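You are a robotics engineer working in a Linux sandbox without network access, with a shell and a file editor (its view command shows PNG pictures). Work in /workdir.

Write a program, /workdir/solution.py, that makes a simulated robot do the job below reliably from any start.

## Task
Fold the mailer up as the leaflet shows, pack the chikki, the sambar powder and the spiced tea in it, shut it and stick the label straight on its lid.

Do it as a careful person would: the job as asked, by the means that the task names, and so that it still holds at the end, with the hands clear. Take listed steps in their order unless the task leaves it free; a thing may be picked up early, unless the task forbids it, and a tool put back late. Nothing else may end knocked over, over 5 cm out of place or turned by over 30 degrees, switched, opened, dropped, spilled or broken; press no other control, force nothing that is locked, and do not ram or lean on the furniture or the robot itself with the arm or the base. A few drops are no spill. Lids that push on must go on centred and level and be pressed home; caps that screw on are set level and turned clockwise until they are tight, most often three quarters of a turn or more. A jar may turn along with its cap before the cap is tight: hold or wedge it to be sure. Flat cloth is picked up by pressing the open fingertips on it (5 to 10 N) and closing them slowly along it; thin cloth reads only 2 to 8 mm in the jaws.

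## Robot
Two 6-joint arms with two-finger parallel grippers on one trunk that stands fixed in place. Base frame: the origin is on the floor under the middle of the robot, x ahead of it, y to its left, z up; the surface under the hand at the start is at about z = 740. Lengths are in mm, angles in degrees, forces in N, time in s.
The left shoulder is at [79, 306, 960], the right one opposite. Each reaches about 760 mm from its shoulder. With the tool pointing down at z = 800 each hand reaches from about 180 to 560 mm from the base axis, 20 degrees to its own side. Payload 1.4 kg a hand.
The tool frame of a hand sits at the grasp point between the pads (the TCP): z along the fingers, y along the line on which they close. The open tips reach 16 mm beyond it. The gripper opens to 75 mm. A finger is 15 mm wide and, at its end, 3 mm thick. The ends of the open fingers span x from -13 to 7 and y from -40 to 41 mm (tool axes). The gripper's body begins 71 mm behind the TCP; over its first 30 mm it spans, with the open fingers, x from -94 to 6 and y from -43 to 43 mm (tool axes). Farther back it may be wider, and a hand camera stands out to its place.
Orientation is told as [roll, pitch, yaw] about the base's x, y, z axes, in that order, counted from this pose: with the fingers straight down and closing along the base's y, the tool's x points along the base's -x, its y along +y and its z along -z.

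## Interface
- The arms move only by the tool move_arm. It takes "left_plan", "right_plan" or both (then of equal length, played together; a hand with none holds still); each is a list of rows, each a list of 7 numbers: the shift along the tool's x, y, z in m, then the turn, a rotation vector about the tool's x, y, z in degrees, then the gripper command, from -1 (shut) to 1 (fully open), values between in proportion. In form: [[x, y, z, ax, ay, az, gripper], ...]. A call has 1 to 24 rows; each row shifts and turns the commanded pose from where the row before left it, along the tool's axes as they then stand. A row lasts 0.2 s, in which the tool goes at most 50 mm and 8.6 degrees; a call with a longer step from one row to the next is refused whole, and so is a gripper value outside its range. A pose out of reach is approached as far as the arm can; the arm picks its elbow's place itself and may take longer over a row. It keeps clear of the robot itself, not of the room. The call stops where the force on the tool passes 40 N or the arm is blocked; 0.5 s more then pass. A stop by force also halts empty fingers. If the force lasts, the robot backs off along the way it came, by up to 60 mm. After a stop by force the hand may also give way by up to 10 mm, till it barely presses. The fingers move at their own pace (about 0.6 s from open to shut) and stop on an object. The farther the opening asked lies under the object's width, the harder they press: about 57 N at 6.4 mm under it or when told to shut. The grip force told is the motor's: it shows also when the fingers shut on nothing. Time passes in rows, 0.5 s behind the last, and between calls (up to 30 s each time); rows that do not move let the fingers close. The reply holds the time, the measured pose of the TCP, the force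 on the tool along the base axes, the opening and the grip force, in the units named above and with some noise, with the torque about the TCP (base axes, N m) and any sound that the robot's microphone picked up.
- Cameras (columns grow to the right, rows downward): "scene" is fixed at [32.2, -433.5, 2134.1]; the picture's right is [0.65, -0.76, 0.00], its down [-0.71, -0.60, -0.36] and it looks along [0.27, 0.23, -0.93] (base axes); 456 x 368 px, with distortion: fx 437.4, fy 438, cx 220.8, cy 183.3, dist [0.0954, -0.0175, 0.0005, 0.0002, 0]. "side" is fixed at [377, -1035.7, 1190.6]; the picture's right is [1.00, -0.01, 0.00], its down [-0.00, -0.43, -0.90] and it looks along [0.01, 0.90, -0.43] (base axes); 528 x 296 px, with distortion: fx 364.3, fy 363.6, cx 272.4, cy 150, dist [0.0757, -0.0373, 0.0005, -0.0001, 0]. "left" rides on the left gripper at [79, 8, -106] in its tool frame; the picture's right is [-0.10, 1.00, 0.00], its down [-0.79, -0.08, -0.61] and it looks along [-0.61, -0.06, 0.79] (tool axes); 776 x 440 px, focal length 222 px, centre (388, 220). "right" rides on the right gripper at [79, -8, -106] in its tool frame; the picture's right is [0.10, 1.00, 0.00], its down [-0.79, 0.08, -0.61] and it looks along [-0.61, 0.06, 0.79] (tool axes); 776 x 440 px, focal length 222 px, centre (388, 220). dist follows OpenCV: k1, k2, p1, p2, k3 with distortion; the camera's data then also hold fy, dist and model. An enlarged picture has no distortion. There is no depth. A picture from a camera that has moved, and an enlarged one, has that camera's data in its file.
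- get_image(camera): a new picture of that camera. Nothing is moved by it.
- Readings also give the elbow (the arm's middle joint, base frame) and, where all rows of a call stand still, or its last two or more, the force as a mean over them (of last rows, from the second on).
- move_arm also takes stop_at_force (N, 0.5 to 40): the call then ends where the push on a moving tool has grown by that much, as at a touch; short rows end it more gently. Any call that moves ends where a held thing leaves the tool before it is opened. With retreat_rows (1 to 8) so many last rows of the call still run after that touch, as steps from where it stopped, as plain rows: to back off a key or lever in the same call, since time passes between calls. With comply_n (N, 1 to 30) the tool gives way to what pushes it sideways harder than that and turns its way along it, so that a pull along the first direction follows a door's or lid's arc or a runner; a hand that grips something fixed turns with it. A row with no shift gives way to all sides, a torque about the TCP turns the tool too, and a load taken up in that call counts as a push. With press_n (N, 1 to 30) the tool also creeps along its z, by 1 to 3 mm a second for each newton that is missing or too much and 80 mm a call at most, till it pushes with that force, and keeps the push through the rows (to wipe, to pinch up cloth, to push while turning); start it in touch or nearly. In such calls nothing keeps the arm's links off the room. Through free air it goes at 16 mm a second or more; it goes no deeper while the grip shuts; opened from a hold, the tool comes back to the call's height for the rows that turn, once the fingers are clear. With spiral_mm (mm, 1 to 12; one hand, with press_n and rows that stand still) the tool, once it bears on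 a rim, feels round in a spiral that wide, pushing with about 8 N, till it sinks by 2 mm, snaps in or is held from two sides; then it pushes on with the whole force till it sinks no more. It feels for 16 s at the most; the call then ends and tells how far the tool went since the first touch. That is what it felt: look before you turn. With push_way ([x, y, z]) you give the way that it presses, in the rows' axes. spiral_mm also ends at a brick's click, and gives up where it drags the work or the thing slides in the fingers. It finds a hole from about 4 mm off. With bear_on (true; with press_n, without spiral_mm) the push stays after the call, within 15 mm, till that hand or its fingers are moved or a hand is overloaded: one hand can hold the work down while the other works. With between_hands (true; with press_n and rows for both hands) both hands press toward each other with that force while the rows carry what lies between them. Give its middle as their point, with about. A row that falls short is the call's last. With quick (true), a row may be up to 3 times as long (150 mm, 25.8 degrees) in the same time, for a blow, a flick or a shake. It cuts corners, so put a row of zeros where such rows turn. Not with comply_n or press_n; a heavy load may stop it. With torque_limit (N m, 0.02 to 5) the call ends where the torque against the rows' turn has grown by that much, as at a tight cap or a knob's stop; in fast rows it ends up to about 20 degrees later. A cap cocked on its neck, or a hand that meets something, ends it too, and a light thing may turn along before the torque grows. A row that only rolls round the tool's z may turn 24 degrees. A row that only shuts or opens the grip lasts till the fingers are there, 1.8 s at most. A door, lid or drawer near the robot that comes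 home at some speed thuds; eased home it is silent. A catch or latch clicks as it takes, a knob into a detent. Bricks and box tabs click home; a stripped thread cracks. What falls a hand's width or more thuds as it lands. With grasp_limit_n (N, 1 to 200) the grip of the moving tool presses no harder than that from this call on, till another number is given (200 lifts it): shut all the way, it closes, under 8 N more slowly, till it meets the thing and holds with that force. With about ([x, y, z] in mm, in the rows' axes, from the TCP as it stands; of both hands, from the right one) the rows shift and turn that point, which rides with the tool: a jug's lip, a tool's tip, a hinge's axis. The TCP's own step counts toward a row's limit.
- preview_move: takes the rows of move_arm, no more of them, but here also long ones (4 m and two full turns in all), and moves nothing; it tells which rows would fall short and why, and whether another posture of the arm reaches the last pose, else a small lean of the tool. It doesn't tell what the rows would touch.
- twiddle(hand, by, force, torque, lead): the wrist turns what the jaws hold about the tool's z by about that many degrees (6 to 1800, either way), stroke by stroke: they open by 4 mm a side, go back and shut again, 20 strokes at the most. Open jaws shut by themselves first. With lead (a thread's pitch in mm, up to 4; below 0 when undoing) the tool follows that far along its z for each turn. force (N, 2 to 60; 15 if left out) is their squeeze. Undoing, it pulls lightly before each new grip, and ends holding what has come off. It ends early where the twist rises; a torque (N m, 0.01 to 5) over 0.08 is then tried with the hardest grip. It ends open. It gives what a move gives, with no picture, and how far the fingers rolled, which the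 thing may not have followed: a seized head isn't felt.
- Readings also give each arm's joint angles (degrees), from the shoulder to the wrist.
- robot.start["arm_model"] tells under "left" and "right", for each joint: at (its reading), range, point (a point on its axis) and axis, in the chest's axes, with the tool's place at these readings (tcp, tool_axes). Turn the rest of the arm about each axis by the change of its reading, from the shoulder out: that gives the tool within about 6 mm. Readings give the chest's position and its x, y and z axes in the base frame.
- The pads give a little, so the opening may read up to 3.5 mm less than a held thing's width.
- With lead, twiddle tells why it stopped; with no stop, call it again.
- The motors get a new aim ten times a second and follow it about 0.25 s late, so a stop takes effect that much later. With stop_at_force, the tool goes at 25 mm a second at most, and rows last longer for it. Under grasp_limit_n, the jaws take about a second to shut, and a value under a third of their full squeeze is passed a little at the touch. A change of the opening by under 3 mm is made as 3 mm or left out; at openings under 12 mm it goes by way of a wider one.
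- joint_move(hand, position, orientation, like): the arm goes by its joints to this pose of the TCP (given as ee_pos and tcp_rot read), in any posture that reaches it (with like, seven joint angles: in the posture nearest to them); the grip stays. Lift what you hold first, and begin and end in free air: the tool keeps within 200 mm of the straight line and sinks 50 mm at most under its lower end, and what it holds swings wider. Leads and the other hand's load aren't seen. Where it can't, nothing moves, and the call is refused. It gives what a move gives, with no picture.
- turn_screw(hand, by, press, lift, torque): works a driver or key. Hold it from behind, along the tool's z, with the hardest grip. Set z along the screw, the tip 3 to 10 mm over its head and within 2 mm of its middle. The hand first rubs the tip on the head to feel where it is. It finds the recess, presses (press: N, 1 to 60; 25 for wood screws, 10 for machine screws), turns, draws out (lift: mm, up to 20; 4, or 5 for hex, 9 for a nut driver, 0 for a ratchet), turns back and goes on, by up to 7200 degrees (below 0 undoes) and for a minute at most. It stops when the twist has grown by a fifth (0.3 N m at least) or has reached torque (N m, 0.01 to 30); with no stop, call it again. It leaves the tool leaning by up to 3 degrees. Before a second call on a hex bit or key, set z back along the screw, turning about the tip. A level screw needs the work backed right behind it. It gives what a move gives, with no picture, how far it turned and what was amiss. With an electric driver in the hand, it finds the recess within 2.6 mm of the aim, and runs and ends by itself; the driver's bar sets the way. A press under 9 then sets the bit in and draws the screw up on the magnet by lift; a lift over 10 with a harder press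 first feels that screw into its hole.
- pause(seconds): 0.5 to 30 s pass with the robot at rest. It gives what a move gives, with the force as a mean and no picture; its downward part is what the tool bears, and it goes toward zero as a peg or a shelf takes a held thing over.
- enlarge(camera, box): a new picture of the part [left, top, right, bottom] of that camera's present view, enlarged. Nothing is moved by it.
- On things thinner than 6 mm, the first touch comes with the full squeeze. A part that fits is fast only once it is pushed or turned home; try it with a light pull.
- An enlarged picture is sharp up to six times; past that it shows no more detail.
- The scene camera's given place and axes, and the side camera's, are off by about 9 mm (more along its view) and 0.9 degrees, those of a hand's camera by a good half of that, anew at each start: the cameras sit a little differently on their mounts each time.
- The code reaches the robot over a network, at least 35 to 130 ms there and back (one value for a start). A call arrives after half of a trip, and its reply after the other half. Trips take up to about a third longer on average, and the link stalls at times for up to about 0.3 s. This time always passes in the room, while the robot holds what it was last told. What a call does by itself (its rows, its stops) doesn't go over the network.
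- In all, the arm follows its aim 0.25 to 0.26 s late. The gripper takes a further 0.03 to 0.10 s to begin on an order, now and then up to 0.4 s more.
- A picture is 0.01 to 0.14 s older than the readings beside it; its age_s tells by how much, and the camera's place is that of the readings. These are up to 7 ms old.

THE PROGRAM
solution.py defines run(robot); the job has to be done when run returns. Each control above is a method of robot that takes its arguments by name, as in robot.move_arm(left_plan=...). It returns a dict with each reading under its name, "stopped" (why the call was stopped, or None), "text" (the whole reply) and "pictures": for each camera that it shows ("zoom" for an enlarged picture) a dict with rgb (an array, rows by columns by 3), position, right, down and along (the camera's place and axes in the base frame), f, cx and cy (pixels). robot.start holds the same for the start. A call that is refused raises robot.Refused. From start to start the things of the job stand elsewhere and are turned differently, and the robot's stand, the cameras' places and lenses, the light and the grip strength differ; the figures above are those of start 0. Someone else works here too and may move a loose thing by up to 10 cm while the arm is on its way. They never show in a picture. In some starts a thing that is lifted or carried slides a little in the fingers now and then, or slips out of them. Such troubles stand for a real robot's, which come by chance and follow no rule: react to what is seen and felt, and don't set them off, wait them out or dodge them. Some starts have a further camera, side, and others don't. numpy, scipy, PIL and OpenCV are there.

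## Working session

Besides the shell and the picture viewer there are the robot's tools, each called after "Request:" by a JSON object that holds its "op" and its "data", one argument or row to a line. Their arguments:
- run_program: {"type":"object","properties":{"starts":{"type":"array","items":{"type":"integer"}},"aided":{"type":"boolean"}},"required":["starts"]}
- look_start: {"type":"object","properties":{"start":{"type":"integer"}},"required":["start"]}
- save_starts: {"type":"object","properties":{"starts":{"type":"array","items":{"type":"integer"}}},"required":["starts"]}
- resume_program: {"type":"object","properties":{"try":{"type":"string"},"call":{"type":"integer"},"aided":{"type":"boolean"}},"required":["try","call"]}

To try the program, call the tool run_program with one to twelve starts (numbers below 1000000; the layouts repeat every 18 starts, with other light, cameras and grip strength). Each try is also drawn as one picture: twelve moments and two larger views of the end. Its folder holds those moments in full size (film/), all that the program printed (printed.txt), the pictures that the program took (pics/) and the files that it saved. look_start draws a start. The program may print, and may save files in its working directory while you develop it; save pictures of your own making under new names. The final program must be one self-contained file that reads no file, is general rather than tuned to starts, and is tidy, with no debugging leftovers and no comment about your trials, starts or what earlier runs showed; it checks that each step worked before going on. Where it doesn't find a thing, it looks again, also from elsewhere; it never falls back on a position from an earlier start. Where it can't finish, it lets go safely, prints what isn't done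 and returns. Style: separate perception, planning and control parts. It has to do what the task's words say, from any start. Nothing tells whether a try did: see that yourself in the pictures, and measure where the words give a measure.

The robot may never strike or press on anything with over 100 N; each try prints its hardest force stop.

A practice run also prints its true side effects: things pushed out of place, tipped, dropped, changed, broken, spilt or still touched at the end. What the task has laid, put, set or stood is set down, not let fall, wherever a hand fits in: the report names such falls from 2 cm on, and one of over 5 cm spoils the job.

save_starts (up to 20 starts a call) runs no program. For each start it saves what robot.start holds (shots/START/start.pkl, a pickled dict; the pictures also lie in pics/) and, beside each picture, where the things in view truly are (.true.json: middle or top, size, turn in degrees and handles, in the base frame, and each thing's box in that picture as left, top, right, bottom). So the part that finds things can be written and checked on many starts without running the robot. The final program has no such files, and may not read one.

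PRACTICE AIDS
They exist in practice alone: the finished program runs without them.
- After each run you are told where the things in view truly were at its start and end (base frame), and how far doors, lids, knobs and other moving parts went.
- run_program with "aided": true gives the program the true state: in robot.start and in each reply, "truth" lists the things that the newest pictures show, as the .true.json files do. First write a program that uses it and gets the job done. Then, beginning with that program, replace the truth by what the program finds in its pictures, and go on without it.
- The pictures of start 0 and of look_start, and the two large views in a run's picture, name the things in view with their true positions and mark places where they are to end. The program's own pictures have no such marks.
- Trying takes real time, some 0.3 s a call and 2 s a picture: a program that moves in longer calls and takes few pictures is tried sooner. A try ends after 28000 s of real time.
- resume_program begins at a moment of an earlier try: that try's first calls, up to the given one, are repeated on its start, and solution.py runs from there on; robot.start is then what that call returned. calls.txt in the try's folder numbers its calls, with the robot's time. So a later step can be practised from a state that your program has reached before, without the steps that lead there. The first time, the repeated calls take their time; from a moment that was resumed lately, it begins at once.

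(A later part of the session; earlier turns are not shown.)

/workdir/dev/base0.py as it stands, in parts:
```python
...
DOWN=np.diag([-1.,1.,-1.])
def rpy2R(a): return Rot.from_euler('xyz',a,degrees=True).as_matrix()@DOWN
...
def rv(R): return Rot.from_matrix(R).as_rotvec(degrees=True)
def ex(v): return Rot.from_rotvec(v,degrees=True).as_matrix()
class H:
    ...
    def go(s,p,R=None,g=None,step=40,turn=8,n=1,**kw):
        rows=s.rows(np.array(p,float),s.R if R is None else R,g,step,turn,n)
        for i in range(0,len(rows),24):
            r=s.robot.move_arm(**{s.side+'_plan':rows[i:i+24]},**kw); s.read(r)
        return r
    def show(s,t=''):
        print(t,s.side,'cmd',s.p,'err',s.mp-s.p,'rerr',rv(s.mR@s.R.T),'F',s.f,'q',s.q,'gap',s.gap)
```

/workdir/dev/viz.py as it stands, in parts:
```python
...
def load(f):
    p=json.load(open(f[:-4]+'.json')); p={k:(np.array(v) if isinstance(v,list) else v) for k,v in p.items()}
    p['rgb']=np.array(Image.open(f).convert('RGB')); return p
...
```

```bash
cd /workdir; cut -c1-420 runs/004_start4/printed.txt; ls runs/004_start4 runs/004_start4/pics | head -30; cat runs/004_start4/calls.txt | head -5
```

```text
clock: 1.7
left_ee_pos: [323.2, 88.8, 954.3]
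left_tcp_rot: [0.4, -0.1, 0.0]
left_wrist_force: [-2.6, 0.7, -1.5]
left_ft_torque: [0.02, 0.01, -0.02]
left_finger_gap: 75.0
left_grip_force: 0.0
left_joint angles: [34.7, 22.6, 0.0, 83.3, 74.4, 90.4, 34.7]
left_elbow: [160.0, 231.1, 1204.0]
right_ee_pos: [301.1, -350.2, 959.1]
right_tcp_rot: [0.0, 0.5, 0.1]
right_wrist_force: [-3.2, 0.0, -1.1]
right_ft_torque: [-0.01, -0.04, 0.03]
right_finger_gap: 75.0
right_grip_force: 0.0
right_joint angles: [-9.9, 4.4, 0.0, 104.8, 71.2, 90.1, -9.9]
right_elbow: [100.0, -307.1, 1223.0]
right joints allow a turn about the tool's z of: [130.0, -110.0]
chest position: [-0.2, -0.0, 959.9]
chest axes: [[1.0, 0.0, 0.0], [0.0, 1.0, 0.0], [0.0, 0.0, 1.0]]
dict_keys(['stopped', 'text', 'clock', 'left_ee_pos', 'left_tcp_rot', 'left_wrist_force', 'left_ft_torque', 'left_finger_gap', 'left_grip_force', 'left_joint angles', 'left_elbow', 'right_ee_pos', 'right_tcp_rot', 'right_wrist_force', 'right_ft_torque', 'right_finger_gap', 'right_grip_force', 'right_joint angles', 'right_elbow', "right joints allow a turn about the tool's z of", 'chest position', 'chest axes', 'truth
 left cmd [424.  96. 950.] err [-1.3  1.4  1.8] rerr [ 0.3 -0.1  0.2] F [-8.3  3.  -3.9] q [26.6 44.9  0.  48.5 86.6 90.3 26.8] gap 75.0
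 left cmd [424.  96. 850.] err [ 0.9 -0.4  4. ] rerr [ 0.1 -0.4  0.2] F [ 3.8 -1.6  1.2] q [26.7 45.5  0.  69.7 64.4 90.3 26.8] gap 75.0
 left cmd [424.  96. 800.] err [-0.8 -0.3  3.9] rerr [ 0.2 -0.3  0.1] F [ 2.  -1.5  0.7] q [26.8 49.   0.  75.5 55.4 90.3 26.9] gap 75.0
 left cmd [424. 106. 800.] err [-2.1 -0.5 -0.9] rerr [0.6 0.4 0.2] F [ 2.  -1.  -0.6] q [25.7 48.8  0.  77.  54.8 90.3 25.9] gap 75.0
 left cmd [424.  96. 800.] err [0.4 1.3 3. ] rerr [ 0.2 -0.3  0.1] F [-2.4  2.1 -0.1] q [26.5 49.   0.  75.6 55.2 90.3 26.6] gap 75.0
 left cmd [434.  96. 800.] err [-0.3 -0.6  1.3] rerr [ 0.2 -0.2  0.1] F [-5.   1.6  0.1] q [26.2 51.5  0.  71.4 57.  90.3 26.3] gap 75.0
 left cmd [424.  96. 800.] err [ 0.3  0.9 -3.1] rerr [0.6 0.5 0.1] F [ 4.6 -2.2  0.2] q [26.5 50.5  0.  74.5 55.8 90.3 26.6] gap 75.0
 left cmd [424.  96. 810.] err [-1.1  1.9 -3.7] rerr [ 0.6  0.5 -0. ] F [ 0.6 -0.3 -1.4] q [26.5 49.3  0.  74.4 57.  90.3 26.6] gap 75.0
 left cmd [424.  96. 800.] err [2.3 0.2 3.1] rerr [ 0.1 -0.4  0. ] F [ 1.2 -0.9  0. ] q [26.5 49.4  0.  74.9 55.4 90.3 26.6] gap 75.0
 left cmd [424.  96. 820.] err [-0.5 -0.2 -1.5] rerr [ 0.   0.1 -0.3] F [ 3.9 -2.5 -0.2] q [23.7 42.5  0.  83.6 54.1 89.9 68.3] gap 75.0
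 left cmd [424.  96. 820.] err [ 1.1 -0.1 -0.5] rerr [-0.1 -0.1  0.2] F [ 5.2 -3.  -1. ] q [ 30.7  48.8   0.   71.9  59.   90.  -14.1] gap 75.0
 left cmd [424.  96. 820.] err [ 0.1  0.6 -2.5] rerr [0.1 0.3 0.2] F [ 6.4 -2.8 -2.1] q [ 34.1  44.7   0.   79.8  55.7  89.9 -55.7] gap 75.0
 left cmd [424.  96. 820.] err [-0.3 -0.3 -2.2] rerr [ 0.4 -0.  -0.2] F [ 2.4 -1.4 -0.7] q [16.7 41.2  0.  91.7 37.9 61.7 18.7] gap 75.0
 left cmd [424.  96. 820.] err [-0.6  0.5 -1.4] rerr [ 0.   0.2 -0.2] F [ 4.3 -2.2 -1.4] q [ 32.5  26.8   0.  111.8  15.5 105.4  28.7] gap 75.0
 left cmd [424.  96. 820.] err [-1.1 -0.9  0.9] rerr [ -0.  -13.   -0.2] F [-8.6  3.9  0.8] q [24.3 68.8  0.  39.  87.9 83.1 23.2] gap 75.0
 left cmd [560.  96. 820.] err [-56.1  -1.4  20.8] rerr [-0.8 -1.8  0.1] F [-2.4  0.8  0.6] q [22.8 74.7  0.  16.9 86.4 89.9 22.9] gap 75.0
 left cmd [330.  96. 820.] err [-57.9   1.2  11.5] rerr [-0.5 -0.5 -0.2] F [ 3.  -2.2 -0.1] q [ 38.4  20.2   0.  116.1  43.   89.9  38.2] gap 75.0
 left cmd [424. 250. 820.] err [-60.2   3.2  15.8] rerr [ 0.1 -1.1  0.2] F [-4.8 -0.3 -0.1] q [  7.8  23.9   0.  109.5  45.6  90.3   7.9] gap 75.0
 left cmd [424. -30. 820.] err [-60.8   1.   17.4] rerr [-0.6 -0.8 -0.2] F [-6.3  6.4 -1.3] q [43.5 51.4  0.  62.9 64.7 90.1 43.3] gap 75.0
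 left cmd [300. 380. 950.] err [-58.7   1.1   9.1] rerr [ 0.1 -0.5  0.1] F [ 0.   0.6 -0.7] q [-19.9  -7.4   0.  116.2  70.7  89.9 -19.8] gap 75.0
42.78377175331116
 left cmd [300. 380. 950.] err [-59.    1.9   9.1] rerr [ 0.1 -0.5  0.3] F [-0.3 -0.3 -0.6] q [-20.   -7.4   0.  116.2  70.7  89.9 -19.8] gap 75.0
{'stopped': None, 'text': 'left hand would fall short: row 1 (row 1: joint 4 at its end (1 is at the shoulder); short by 276.0 mm and 0.0 degrees; no clear posture reaches the last pose from here)', 'left hand would fall short': 'row 1 (row 1: joint 4 at its end (1 is at the shoulder); short by 276.0 mm and 0.0 degrees; no clear posture reaches the last pose from here)', 'truth': [{'name': 'mailer', 'centre': [424.0,
runs/004_start4:
calls.txt
film
film.png
log.pkl
pics
printed.txt
solution.py

runs/004_start4/pics:
000_left.json
000_left.png
000_right.json
000_right.png
000_scene.json
000_scene.png
000_side.json
000_side.png
1 1.7 s move_arm
2 2.9 s move_arm
3 4.1 s move_arm
4 5.1 s move_arm
5 5.9 s move_arm
```

```bash
cd /workdir; python3 - <<'EOF'
import numpy as np,cv2
from scipy.ndimage import map_coordinates, gaussian_filter1d
np.set_printoptions(precision=1,suppress=True,linewidth=160)
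im=np.load('viz/ortho.npy').astype(np.float32)
s=(im[...,0]-im[...,2])/(im.sum(-1)+10)
m=(cv2.GaussianBlur(s,(0,0),0.8)>0.07).astype(np.uint8)
n,lab,st,_=cv2.connectedComponentsWithStats(m); k=lab[700,560]; m=(lab==k).astype(np.uint8)
cs,h=cv2.findContours(m,cv2.RETR_CCOMP,cv2.CHAIN_APPROX_NONE)
g=cv2.GaussianBlur(im.sum(-1),(0,0),1.5)
def crease_x(x0,y0,y1):
    pr=gaussian_filter1d(g[y0:y1,x0-14:x0+15].mean(0),1); i=pr[2:-2].argmin()+2; return x0-14+i+0.5*(pr[i-1]-pr[i+1])/(pr[i-1]-2*pr[i]+pr[i+1]),(y0+y1)/2
def crease_y(y0,x0,x1):
    pr=gaussian_filter1d(g[y0-14:y0+15,x0:x1].mean(1),1); i=pr[2:-2].argmin()+2; return (x0+x1)/2,y0-14+i+0.5*(pr[i-1]-pr[i+1])/(pr[i-1]-2*pr[i]+pr[i+1])
X=[(crease_x(338,960,1050),-94.8),(crease_x(797,960,1050),94.8),(crease_x(333,520,610),-94.8),(crease_x(792,520,610),94.8),(crease_x(348,280,440),-87),(crease_x(769,280,440),87),(crease_x(329,750,820),-98.2),(crease_x(801,750,820),98.2)]
Y=[(crease_y(927,370,470),-59),(crease_y(923,660,760),-59),(crease_y(641,370,470),59),(crease_y(637,660,760),59),(crease_y(489,370,470),121.7),(crease_y(485,660,760),121.7),(crease_y(214,380,470),236.6),(crease_y(211,660,740),236.6)]
A=np.array([[*p,1] for p,_ in X]); ax=np.linalg.lstsq(A,[v for _,v in X],rcond=None)[0]; print(A@ax,1/ax[0])
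A=np.array([[*p,1] for p,_ in Y]); ay=np.linalg.lstsq(A,[v for _,v in Y],rcond=None)[0]; print(A@ay,1/ay[1])
for c in cs:
    if len(c)<40: continue
    q=cv2.approxPolyDP(c,1.6,True)[:,0].astype(float); q=np.c_[q,np.ones(len(q))]
    print(np.c_[q@ax,q@ay].round(1).tolist())
EOF
```

```text
[-95.   94.7 -94.8  95.  -87.2  87.  -97.8  98.1] 2.395978379352756
[-59.4 -58.8  59.2  59.  121.9 121.8 236.6 236.3] -2.4017050935494084
[[68.9, 291.9], [60.6, 293.6], [51.4, 294.1], [45.2, 293.3], [28.9, 294.3], [25.6, 293.5], [-2.0, 294.2], [-14.9, 293.5], [-59.2, 294.4], [-67.5, 293.2], [-74.3, 289.6], [-81.5, 280.0], [-82.9, 270.1], [-82.9, 239.3], [-88.3, 236.8], [-88.8, 231.4], [-90.1, 230.2], [-133.7, 215.2], [-140.0, 212.8], [-141.7, 211.1], [-141.7, 178.6], [-140.6, 171.5], [-131.2, 156.5], [-114.7, 137.1], [-102.7, 129.1], [-89.0, 124.4], [-95.3, 123.2], [-97.8, 120.3], [-125.0, 118.5], [-149.8, 105.0], [-150.7, 102.9], [-150.7, 70.9], [-149.9, 66.3], [-146.6, 62.9], [-147.5, 61.3], [-161.7, 61.0], [-163.3, 59.7], [-163.4, 57.7], [-165.5, 56.4], [-207.2, 55.2], [-214.3, 54.0], [-222.3, 54.5], [-230.6, 52.9], [-230.8, 43.8], [-233.3, 40.5], [-233.1, 21.7], [-230.7, 18.8], [-230.8, -18.7], [-233.3, -22.4], [-233.1, -34.5], [-231.4, -36.2], [-224.1, -52.9], [-219.1, -54.2], [-164.5, -56.4], [-163.3, -59.8], [-161.6, -60.6], [-147.4, -60.8], [-146.2, -62.0], [-150.4, -67.0], [-150.5, -103.2], [-148.9, -105.3], [-125.7, -118.0], [-97.3, -120.0], [-94.8, -122.1], [-11.3, -121.7], [-7.5, -114.2], [-4.5, -111.8], [0.1, -110.6], [5.1, -111.9], [8.0, -114.0], [10.4, -117.7], [10.8, -120.7], [12.0, -121.5], [95.5, -121.1], [97.7, -119.0], [124.8, -117.2], [150.0, -102.9], [150.1, -66.3], [145.6, -61.6], [146.0, -60.4], [160.6, -59.7], [162.3, -58.9], [163.6, -55.6], [228.8, -52.1],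 [228.9, -42.5], [231.0, -40.4], [232.0, -33.8], [231.7, -21.3], [229.3, -17.5], [228.9, 20.0], [231.5, 22.9], [231.7, 40.4], [228.8, 44.6], [228.9, 52.5], [225.2, 54.2], [221.0, 53.8], [213.5, 55.1], [191.8, 55.3], [190.6, 56.2], [181.8, 55.9], [180.6, 56.7], [177.6, 55.9], [174.3, 56.8], [163.9, 56.5], [161.4, 60.6], [146.8, 61.6], [146.4, 63.3], [149.8, 68.3], [149.9, 101.6], [149.1, 104.5], [123.8, 118.5], [106.7, 119.5], [105.5, 120.3], [97.5, 120.0], [93.4, 123.4], [88.8, 124.3], [104.3, 130.3], [113.2, 136.5], [125.0, 149.3], [137.8, 168.3], [140.8, 174.9], [140.5, 210.3], [136.8, 212.9], [92.3, 228.3], [88.2, 230.9], [87.8, 235.9], [82.0, 239.3], [82.4, 270.1], [80.9, 279.2], [76.8, 285.9]]
[[-93.0, -18.4], [-89.7, -20.1], [-89.6, -41.4], [-91.7, -43.4], [-95.0, -41.7], [-94.4, -27.1], [-95.1, -22.1]]
[[91.5, -17.8], [93.6, -18.6], [94.4, -22.0], [94.1, -41.5], [92.8, -42.8], [91.2, -42.8], [89.5, -41.1], [89.8, -19.0]]
[[-93.0, 43.6], [-90.9, 43.6], [-89.7, 41.9], [-89.6, 20.7], [-91.7, 19.0], [-95.0, 21.2], [-94.7, 42.4]]
[[90.7, 43.4], [92.7, 43.4], [94.0, 41.7], [94.1, 21.8], [92.4, 18.9], [89.5, 21.4], [89.4, 40.1]]
```

```bash
cd /workdir; cat > dev/kin.py <<'EOF'
import numpy as np
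from scipy.spatial.transform import Rotation as Rot
import cv2
def rodr(v): return cv2.Rodrigues(np.asarray(v,float))[0]
def unrodr(R): return cv2.Rodrigues(R)[0].ravel()
class Chain:
    def __init__(s,start,side):
        m=start['arm_model'][side]; k=[i for i in range(7) if m['range'][i][0]!=m['range'][i][1]]; s.k=k
        c=np.array(start['chest position'])
        s.at=np.array(m['at'])[k]; s.lim=np.array(m['range'])[k]; s.pt=np.array(m['point'])[k]+c
        s.ax=np.array(m['axis'])[k]; s.ax/=np.linalg.norm(s.ax,axis=1)[:,None]
        s.tcp=np.array(m['tcp'])+c; s.R0=Rot.from_matrix(np.array(m['tool_axes']).T).as_matrix()
    def fk(s,q,full=False):
        R=np.eye(3); t=np.zeros(3); P=[];A=[];F=[]
        for i in range(6):
            P.append(R@s.pt[i]+t); A.append(R@s.ax[i])
            Ri=rodr(s.ax[i]*np.radians(q[i]-s.at[i])); t=t+R@(s.pt[i]-Ri@s.pt[i]); R=R@Ri; F.append((R,t))
        if full: return R@s.tcp+t,R@s.R0,np.array(P),np.array(A)
        return R@s.tcp+t,R@s.R0
    def ik(s,p,R,q=None,it=40):
        q=s.at.copy() if q is None else np.array(q,float)
        for _ in range(it):
            p1,R1,P,A=s.fk(q,True); e=np.r_[p-p1,200*unrodr(R@R1.T)]
            if np.abs(e).max()<0.05: break
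            J=np.vstack([np.cross(A,p1-P).T,200*A.T]); d=np.degrees(np.linalg.solve(J.T@J+30*np.eye(6),J.T@e))
            q=np.clip(q+d/max(1,np.abs(d).max()/25),s.lim[:,0],s.lim[:,1])
        return q,np.linalg.norm(e)
EOF
python3 - <<'EOF'
import sys; sys.path.insert(0,'/workdir/dev')
from kin import *; from base0 import *
st=pickle.load(open('shots/4/start.pkl','rb')); C=Chain(st,'left')
for side,p,R,r in pickle.load(open('runs/004_start4/log.pkl','rb'))[::3]:
    a,b=C.fk(np.array(r['left_joint angles'])[C.k]); print(a-r['left_ee_pos'],rv(b@rpy2R(r['left_tcp_rot']).T))
p,R,P,A=C.fk([0,0,90,0,90,0],True); print(P,A.round(2),p,R.round(2))
print('max radial reach at z for tilt (tip outward), yaw')
for z in (745,800,880):
  for yaw in (0,90):
    row=[]
    for tilt in (-30,-15,0,15,30,45,60,75,90):
        ok=[];q=None
        for r in range(150,800,10):
            q1,e=C.ik(np.array([60+r,300,z]),rpy2R([0,-tilt,0])@ex([0,0,yaw]),[0,40,80,50-tilt,90,yaw])
            if e<1: ok.append(r)
        row.append((tilt,min(ok),max(ok)) if ok else (tilt,None))
    print(z,yaw,row)
EOF
```

```text
[-0.1 -0.2  0.1] [-0. -0.  0.]
[-0.3  0.1  0.1] [-0.1  0.   0. ]
[-0.5  0.6 -0.2] [0.  0.1 0. ]
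[-0.7 -0.1  0. ] [-0.   0.1 -0.1]
[-0.  -0.1  0.3] [-0.  -0.1 -0.1]
[ 0.1 -0.1  0.4] [-0.1 -0.   0. ]
[-0.1  0.1  0.2] [-0. -0.  0.]
[[  59.8  300.   919. ]
 [  79.8  300.   959.9]
 [  79.8  300.  1223.9]
 [ 324.8  300.  1283.9]
 [ 398.8  300.  1323.4]
 [ 434.1  300.  1283.9]] [[ 0.  0. -1.]
 [-0.  1.  0.]
 [-0.  1.  0.]
 [-0.  1.  0.]
 [-0. -0.  1.]
 [-1. -0. -0.]] [ 565.1  300.1 1239.9] [[ 0. -0.  1.]
 [ 0.  1.  0.]
 [-1.  0.  0.]]
max radial reach at z for tilt (tip outward), yaw
745 0 [(-30, 150, 360), (-15, 150, 430), (0, 150, 490), (15, 150, 550), (30, 190, 610), (45, 250, 670), (60, 330, 720), (75, 470, 740), (90, 590, 740)]
745 90 [(-30, None), (-15, None), (0, 150, 180), (15, 160, 210), (30, None), (45, None), (60, 380, 730), (75, 150, 740), (90, 150, 720)]
800 0 [(-30, 150, 340), (-15, 150, 420), (0, 150, 480), (15, 150, 550), (30, 150, 610), (45, 240, 670), (60, 300, 720), (75, 420, 750), (90, 560, 760)]
800 90 [(-30, None), (-15, None), (0, None), (15, 150, 220), (30, 200, 220), (45, None), (60, 330, 740), (75, 150, 750), (90, 150, 750)]
880 0 [(-30, 150, 290), (-15, 150, 380), (0, 150, 460), (15, 150, 530), (30, 150, 590), (45, 150, 660), (60, 240, 710), (75, 330, 750), (90, 500, 770)]
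880 90 [(-30, None), (-15, None), (0, None), (15, None), (30, None), (45, 150, 200), (60, 300, 740), (75, 370, 760), (90, 160, 760)]
```

```bash
cd /workdir; cat >> dev/kin.py <<'EOF'
LIM=np.array([[-140,140],[-88,118],[2,175],[-88,88],[-88,88],[-118,118]],float)
def aik(side,p,R):
    """canonical angles; returns q, margin(deg) ; side +1 left, -1 right"""
    z=R[:,2]; x=R[:,0]
    W=p-166.3*z-44*x; d=W[:2]-[60,300*side]; a1=np.arctan2(d[1],d[0])
    e=np.array([np.cos(a1),np.sin(a1),0]); n=np.array([-e[1],e[0],0])
    a5=np.arcsin(np.clip(z@n,-1,1)); ph=np.arctan2(-z[2],z@e)
    fw=e*np.cos(ph)-np.array([0,0,np.sin(ph)]); up=np.cross(fw,n)
    a6=np.arctan2(R[:,1]@up,-(x@up))
    u=np.hypot(*d)-20-74*np.cos(ph); v=W[2]-960+74*np.sin(ph)
    L1,L2=264,np.hypot(245,60); D=np.hypot(u,v); c=(D*D-L1*L1-L2*L2)/(2*L1*L2)
    if abs(c)>1: return None,-(D-L1-L2)-2
    b=np.arccos(c); a2=np.arctan2(u,v)-np.arctan2(L2*np.sin(b),L1+L2*np.cos(b)); a3=b+np.arctan2(60,245)
    a4=ph-(a2+a3-np.pi/2)
    q=np.degrees([a1,a2,a3,a4,a5,a6]); m=np.minimum(q-LIM[:,0],LIM[:,1]-q); m[2]=min(m[2],np.degrees(b)-5)
    return q,m.min()
EOF
cat dev/base0.py dev/kin.py > solution.py; cat >> solution.py <<'EOF'
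def run(robot):
    T={t['name']:t for t in robot.start['truth']}; c=np.array(T['mailer']['centre'])
    hands={'left':H(robot,'left'),'right':H(robot,'right')}; log=[]
    rng=np.random.default_rng(1)
    for h,sg in ((hands['left'],1),(hands['right'],-1)): h.go([280,sg*380,980],DOWN)
    for h,sg in ((hands['left'],1),(hands['right'],-1)):
        n=0
        while n<16:
            p=c+[rng.uniform(-130,110),rng.uniform(-120,120)+sg*50,rng.uniform(70,170)]
            d=p[:2]-[60,300*sg]; az=np.degrees(np.arctan2(d[1],d[0]))+rng.uniform(-50,50)
            R=ex([0,0,az])@rpy2R([0,-rng.uniform(0,50),0])@ex([0,0,rng.uniform(-95,95)])
            q,m=aik(sg,p,R)
            if m<8: continue
            if min(aik(sg,h.p+(p-h.p)*t,h.R@ex(rv(h.R.T@R)*t))[1] for t in np.linspace(0,1,10))<3: continue
            r=h.go(p,R,g=1 if n%4 else -1,n=4); h.show(); print('   ',q,r['stopped'])
            pic=dict(r['pictures'][h.side]); n+=1
            log.append((h.side,h.p.copy(),h.R.copy(),{k:v for k,v in r.items() if k!='pictures'},pic))
        h.go([280,sg*380,980],DOWN,g=1)
    print(list(r['pictures'].keys()))
    pickle.dump((log,{k:v for k,v in robot.start.items() if k!='pictures'}),open('log.pkl','wb'))
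EOF
```

```text
(no output)
```

Request:
{"op": "run_program", "data": {
  "starts": [10],
  "aided": true
}}

```text
start 10: the program crashed; ended at 5 s after 3 calls; force stops 0; side effects: none; picture: runs/005_start10/film.png
truly, at the start (base frame, mm): mailer middle [391.0, -20.0, 741.0], turned -73.0 degrees; chikki middle [373.0, -516.0, 749.0], turned -139.0 degrees; mailer inside top [395.0, -19.0, 743.0], turned -73.0 degrees; sambar powder middle [370.0, 331.0, 751.0], turned 179.0 degrees; spiced tea middle [294.0, -304.0, 751.0], turned -154.0 degrees; label middle [545.0, -311.0, 815.0], turned -74.0 degrees; mailer right front ear middle [341.0, -162.0, 741.0], turned to -0.0 degrees (shut 90.0, open 0.0); mailer right wall top middle [439.0, -178.0, 741.0], turned to 0.0 degrees (shut 90.0, open 0.0); mailer right inner wall middle [449.0, -210.0, 741.0], turned to 0.0 degrees (shut 90.0, open 0.0); mailer right outer wall middle [429.0, -144.0, 741.0], turned to -0.0 degrees (shut 90.0, open 0.0); mailer left inner wall middle [333.0, 170.0, 741.0], turned to 0.0 degrees (shut 90.0, open 0.0); mailer front wall middle [304.0, -46.0, 741.0], turned to 0.0 degrees (shut 90.0, open 0.0); mailer left wall top middle [343.0, 138.0, 741.0], turned to 0.0 degrees (shut 90.0, open 0.0); mailer right back ear middle [511.0, -110.0, 741.0], turned to 0.0 degrees (shut 90.0, open 0.0); label feeder middle [581.0, -300.0, 777.0], turned -74.0 degrees; mailer left outer wall middle [353.0, 104.0, 741.0], turned to -0.0 degrees (shut 90.0, open 0.0)
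truly, at the end (base frame, mm): mailer middle [391.0, -20.0, 741.0], turned -73.0 degrees; chikki middle [373.0, -516.0, 749.0], turned -139.0 degrees; mailer inside top [395.0, -19.0, 743.0], turned -73.0 degrees; sambar powder middle [370.0, 331.0, 751.0], turned 179.0 degrees; spiced tea middle [294.0, -304.0, 751.0], turned -154.0 degrees; label middle [545.0, -311.0, 815.0], turned -74.0 degrees; mailer left wall top middle [343.0, 138.0, 741.0], turned to 0.0 degrees (shut 90.0, open 0.0); mailer left outer wall middle [353.0, 104.0, 741.0], turned to -0.0 degrees (shut 90.0, open 0.0); mailer left inner wall middle [333.0, 170.0, 741.0], turned to 0.0 degrees (shut 90.0, open 0.0); mailer left back ear middle [441.0, 122.0, 741.0], turned to 0.0 degrees (shut 90.0, open 0.0); mailer left front ear middle [270.0, 70.0, 741.0], turned to -0.0 degrees (shut 90.0, open 0.0); mailer left lid wing middle [531.0, 138.0, 741.0], turned to 0.0 degrees (shut 90.0, open 0.0); mailer back wall middle [478.0, 6.0, 741.0], turned to -0.0 degrees (shut 90.0, open 0.0); mailer front wall middle [304.0, -46.0, 741.0], turned to 0.0 degrees (shut 90.0, open 0.0); mailer lid middle [562.0, 32.0, 741.0], turned to -0.0 degrees (shut 90.0, open 0.0); mailer tuck flap middle [644.0, 57.0, 741.0], turned to -0.0 degrees (shut 90.0, open 0.0)
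truly, parts that move: mailer right front ear turns from 90 (shut) to 0 (open) degrees: -0 at the start, -0 to -0 on the way, -0 at the end; mailer right wall top turns from 90 (shut) to 0 (open) degrees: 0 at the start, 0 to 0 on the way, 0 at the end; mailer right inner wall turns from 90 (shut) to 0 (open) degrees: 0 at the start, 0 to 0 on the way, 0 at the end; mailer right outer wall turns from 90 (shut) to 0 (open) degrees: -0 at the start, -0 to -0 on the way, -0 at the end; mailer left inner wall turns from 90 (shut) to 0 (open) degrees: 0 at the start, 0 to 0 on the way, 0 at the end; mailer front wall turns from 90 (shut) to 0 (open) degrees: 0 at the start, 0 to 0 on the way, 0 at the end; mailer left wall top turns from 90 (shut) to 0 (open) degrees: 0 at the start, 0 to 0 on the way, 0 at the end; mailer right back ear turns from 90 (shut) to 0 (open) degrees: 0 at the start, 0 to 0 on the way, 0 at the end
 left cmd [383.8 138.1 825.4] err [-2.3  2.2 -0. ] rerr [-0.2  0.1 -0.2] F [-3.   3.1  0.7] q [ 25.4  22.3   0.  113.7  32.4 100.4  57.1] gap 0.0
    [-25.7  23.  112.7  32.9  10.8 -57.5] None
Traceback (most recent call last):
  File "solution.py", line 86, in run
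    pic=dict(r['pictures'][h.side]); n+=1
             ~~~~~~~~~~~~~^^^^^^^^
KeyError: 'left'
```

```bash
cd /workdir; head -12 runs/005*/printed.txt; tail -1 runs/005*/printed.txt; ls runs/005*/pics | head -20
```

```text
 left cmd [383.8 138.1 825.4] err [-2.3  2.2 -0. ] rerr [-0.2  0.1 -0.2] F [-3.   3.1  0.7] q [ 25.4  22.3   0.  113.7  32.4 100.4  57.1] gap 0.0
    [-25.7  23.  112.7  32.9  10.8 -57.5] None
Traceback (most recent call last):
  File "solution.py", line 86, in run
    pic=dict(r['pictures'][h.side]); n+=1
             ~~~~~~~~~~~~~^^^^^^^^
KeyError: 'left'
KeyError: 'left'
000_left.json
000_left.png
000_right.json
000_right.png
000_scene.json
000_scene.png
000_side.json
000_side.png
```

```bash
cd /workdir; sed -i "s/pic=dict(r\['pictures'\]\[h.side\]); n+=1/r2=robot.get_image(camera=h.side); pic=dict(r2['pictures'][h.side]); n+=1; r=dict(r,after={k:v for k,v in r2.items() if k!='pictures'})/" solution.py
```

```text
(no output)
```

Request:
{"op": "run_program", "data": {
  "starts": [10],
  "aided": true
}}

```text
start 10: the program ran to its end; ended at 85 s after 68 calls; force stops 0; side effects: none; picture: runs/006_start10/film.png
truly, at the start (base frame, mm): mailer middle [391.0, -20.0, 741.0], turned -73.0 degrees; chikki middle [373.0, -516.0, 749.0], turned -139.0 degrees; mailer inside top [395.0, -19.0, 743.0], turned -73.0 degrees; sambar powder middle [370.0, 331.0, 751.0], turned 179.0 degrees; spiced tea middle [294.0, -304.0, 751.0], turned -154.0 degrees; label middle [545.0, -311.0, 815.0], turned -74.0 degrees; mailer right front ear middle [341.0, -162.0, 741.0], turned to -0.0 degrees (shut 90.0, open 0.0); mailer right wall top middle [439.0, -178.0, 741.0], turned to 0.0 degrees (shut 90.0, open 0.0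); mailer right inner wall middle [449.0, -210.0, 741.0], turned to 0.0 degrees (shut 90.0, open 0.0); mailer right outer wall middle [429.0, -144.0, 741.0], turned to -0.0 degrees (shut 90.0, open 0.0); mailer left inner wall middle [333.0, 170.0, 741.0], turned to 0.0 degrees (shut 90.0, open 0.0); mailer front wall middle [304.0, -46.0, 741.0], turned to 0.0 degrees (shut 90.0, open 0.0); mailer left wall top middle [343.0, 138.0, 741.0], turned to 0.0 degrees (shut 90.0, open 0.0); mailer right back ear middle [511.0, -110.0, 741.0], turned to 0.0 degrees (shut 90.0, open 0.0); label feeder middle [581.0, -300.0, 777.0], turned -74.0 degrees; mailer left outer wall middle [353.0, 104.0, 741.0], turned to -0.0 degrees (shut 90.0, open 0.0)
truly, at the end (base frame, mm): mailer middle [391.0, -20.0, 741.0], turned -73.0 degrees; chikki middle [373.0, -516.0, 749.0], turned -139.0 degrees; mailer inside top [395.0, -19.0, 743.0], turned -73.0 degrees; sambar powder middle [370.0, 331.0, 751.0], turned 179.0 degrees; spiced tea middle [294.0, -304.0, 751.0], turned -154.0 degrees; label middle [545.0, -311.0, 815.0], turned -74.0 degrees; mailer left inner wall middle [333.0, 170.0, 741.0], turned to 0.0 degrees (shut 90.0, open 0.0); mailer right front ear middle [341.0, -162.0, 741.0], turned to -0.0 degrees (shut 90.0, open 0.0); mailer right inner wall middle [449.0, -210.0, 741.0], turned to 0.0 degrees (shut 90.0, open 0.0); mailer left wall top middle [343.0, 138.0, 741.0], turned to 0.0 degrees (shut 90.0, open 0.0); mailer right wall top middle [439.0, -178.0, 741.0], turned to 0.0 degrees (shut 90.0, open 0.0); mailer right outer wall middle [429.0, -144.0, 741.0], turned to -0.0 degrees (shut 90.0, open 0.0); mailer left outer wall middle [353.0, 104.0, 741.0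], turned to -0.0 degrees (shut 90.0, open 0.0); label feeder middle [581.0, -300.0, 777.0], turned -74.0 degrees; mailer left back ear middle [441.0, 122.0, 741.0], turned to 0.0 degrees (shut 90.0, open 0.0); mailer left front ear middle [270.0, 70.0, 741.0], turned to -0.0 degrees (shut 90.0, open 0.0)
truly, parts that move: mailer right front ear turns from 90 (shut) to 0 (open) degrees: -0 at the start, -0 to -0 on the way, -0 at the end; mailer right wall top turns from 90 (shut) to 0 (open) degrees: 0 at the start, 0 to 0 on the way, 0 at the end; mailer right inner wall turns from 90 (shut) to 0 (open) degrees: 0 at the start, 0 to 0 on the way, 0 at the end; mailer right outer wall turns from 90 (shut) to 0 (open) degrees: -0 at the start, -0 to -0 on the way, -0 at the end; mailer left inner wall turns from 90 (shut) to 0 (open) degrees: 0 at the start, 0 to 0 on the way, 0 at the end; mailer front wall turns from 90 (shut) to 0 (open) degrees: 0 at the start, 0 to 0 on the way, 0 at the end; mailer left wall top turns from 90 (shut) to 0 (open) degrees: 0 at the start, 0 to 0 on the way, 0 at the end; mailer right back ear turns from 90 (shut) to 0 (open) degrees: 0 at the start, 0 to 0 on the way, 0 at the end
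 cmd [494.2  -4.1 890.1] err [-1.3  2.   2.2] rerr [-0.4 -0.5  0.2] F [-4.7 -2.4 -1.3] q [26.1 43.2  0.  70.6 40.6 74.2 48.5] gap 74.9
    [25.7 43.6 70.7 40.4 16.4 48.5] None
 right cmd [426.5 -69.9 818.7] err [-0.2 -1.5 -2.2] rerr [-0.1  0.3 -0.2] F [ 2.9  2.2 -0.4] q [ 37.6  37.6   0.   92.8  39.3  91.2 -63.1] gap 0.0
    [ 37.8  37.4  92.7  39.3  -1.3 -63.1] None
 right cmd [382.5  -1.6 840.5] err [ 0.1 -1.6 -2.2] rerr [-0.5 -0.1 -0.7] F [ 2.7  1.9 -1.1] q [ 44.4  24.2   0.  112.7  19.3  79.8 -89.2] gap 74.9
    [ 44.3  23.9 112.6  19.5  10.9 -89.7] None
 right cmd [492.6 -93.6 840.5] err [-0.3  0.2  0.5] rerr [-0.3 -0.2  0.3] F [-10.5  -4.   -0.9] q [23.7 60.1  0.  45.5 69.3 86.7  7.7] gap 74.9
    [23.5 60.4 45.1 69.5  3.7  7.8] None
 right cmd [306.1 -95.8 834.2] err [ 2.7 -0.8 -0.9] rerr [-0.1 -0.  -0. ] F [ 4.5  1.1 -0.7] q [ 26.6  15.3   0.  125.6  25.6  76.   44.7] gap 74.9
    [ 26.9  14.8 126.1  25.5  14.1  45. ] None
 right cmd [411.1 -23.5 863.2] err [0.3 0.9 0.4] rerr [ 0.3  0.1 -0.1] F [-2.8 -2.2 -0.7] q [ 34.5  25.2   0.  103.8  31.8  94.9  98.5] gap 0.0
    [ 34.6  25.1 103.9  31.8  -5.2  98.4] None
 right cmd [309.3  47.2 886.8] err [ 0.9 -0.7 -2.3] rerr [-0.1  0.3 -0.4] F [3.6 3.8 0.6] q [ 58.5  20.1   0.  106.3  23.2  99.6  -6.6] gap 74.9
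    [ 58.8  19.7 106.3  23.2  -9.7  -6.8] None
 right cmd [352.6 -69.1 812.7] err [2.1 0.8 1.7] rerr [ 0.3 -0.1 -0.3] F [-0.1  1.2  1.9] q [ 44.4  15.2   0.  147.8 -31.6  95.2 -35.9] gap 74.9
    [ 44.6  15.3 148.2 -31.9  -5.2 -36.2] None
 right cmd [440.6 -83.7 831.9] err [-2.4  1.5  2.6] rerr [ 0.2 -0.   0.2] F [-5.8 -3.4  0.3] q [ 35.2  44.    0.   77.   58.2  89.3 -72.4] gap 74.9
    [ 34.9  44.6  76.5  58.2   0.5 -72.5] None
 right cmd [ 500.8 -127.1  895.9] err [-0.5  2.6 -1.3] rerr [-0.1  0.3  0.6] F [ 4.6  1.5 -0.3] q [ 17.1  23.3   0.  103.2  14.5  80.1  12.8] gap 0.0
    [ 16.8  22.9 103.5  14.2   9.7  13.1] None
 right cmd [348.   -7.4 813.6] err [ 0.5  1.5 -0.9] rerr [ 0.4 -0.  -0.2] F [-1.2 -1.8  0.5] q [ 46.1  32.    0.  102.7  26.6  91.7   1.6] gap 74.9
    [ 46.1  31.8 102.7  27.   -1.9   1.3] None
 right cmd [ 291.6 -136.6  867.2] err [1.9 3.9 0.8] rerr [ 0.  -0.1  0.3] F [ 2.3  1.5 -0.3] q [ 35.6 -15.    0.  151.1   4.7  97.2  28.8] gap 74.9
    [ 35.1 -15.8 151.9   4.9  -7.1  28.6] None
 right cmd [467.7 -14.2 871.2] err [ 0.2 -0.2  1.7] rerr [ 0.2 -0.  -0.1] F [-1.3 -1.   0.6] q [ 42.8  32.8   0.   94.6  17.  107.8 -23.8] gap 74.9
    [ 42.9  33.   94.6  17.  -17.9 -23.9] None
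[]
```

```bash
cd /workdir; python3 dev/viz.py viz/m.png 3 500 $(ls runs/006*/pics/0[0-9][1-9]_left.png | head -6) $(ls runs/006*/pics/0[1-9][0-9]_right.png | head -3); python3 -c "
import pickle,glob
l,s=pickle.load(open(glob.glob('runs/006*/log.pkl')[0],'rb')); print(l[0][3]['after'].keys(), l[0][3]['after']['text'])"
```

```text
dict_keys(['stopped', 'text', 'taken', 'truth']) taken
```

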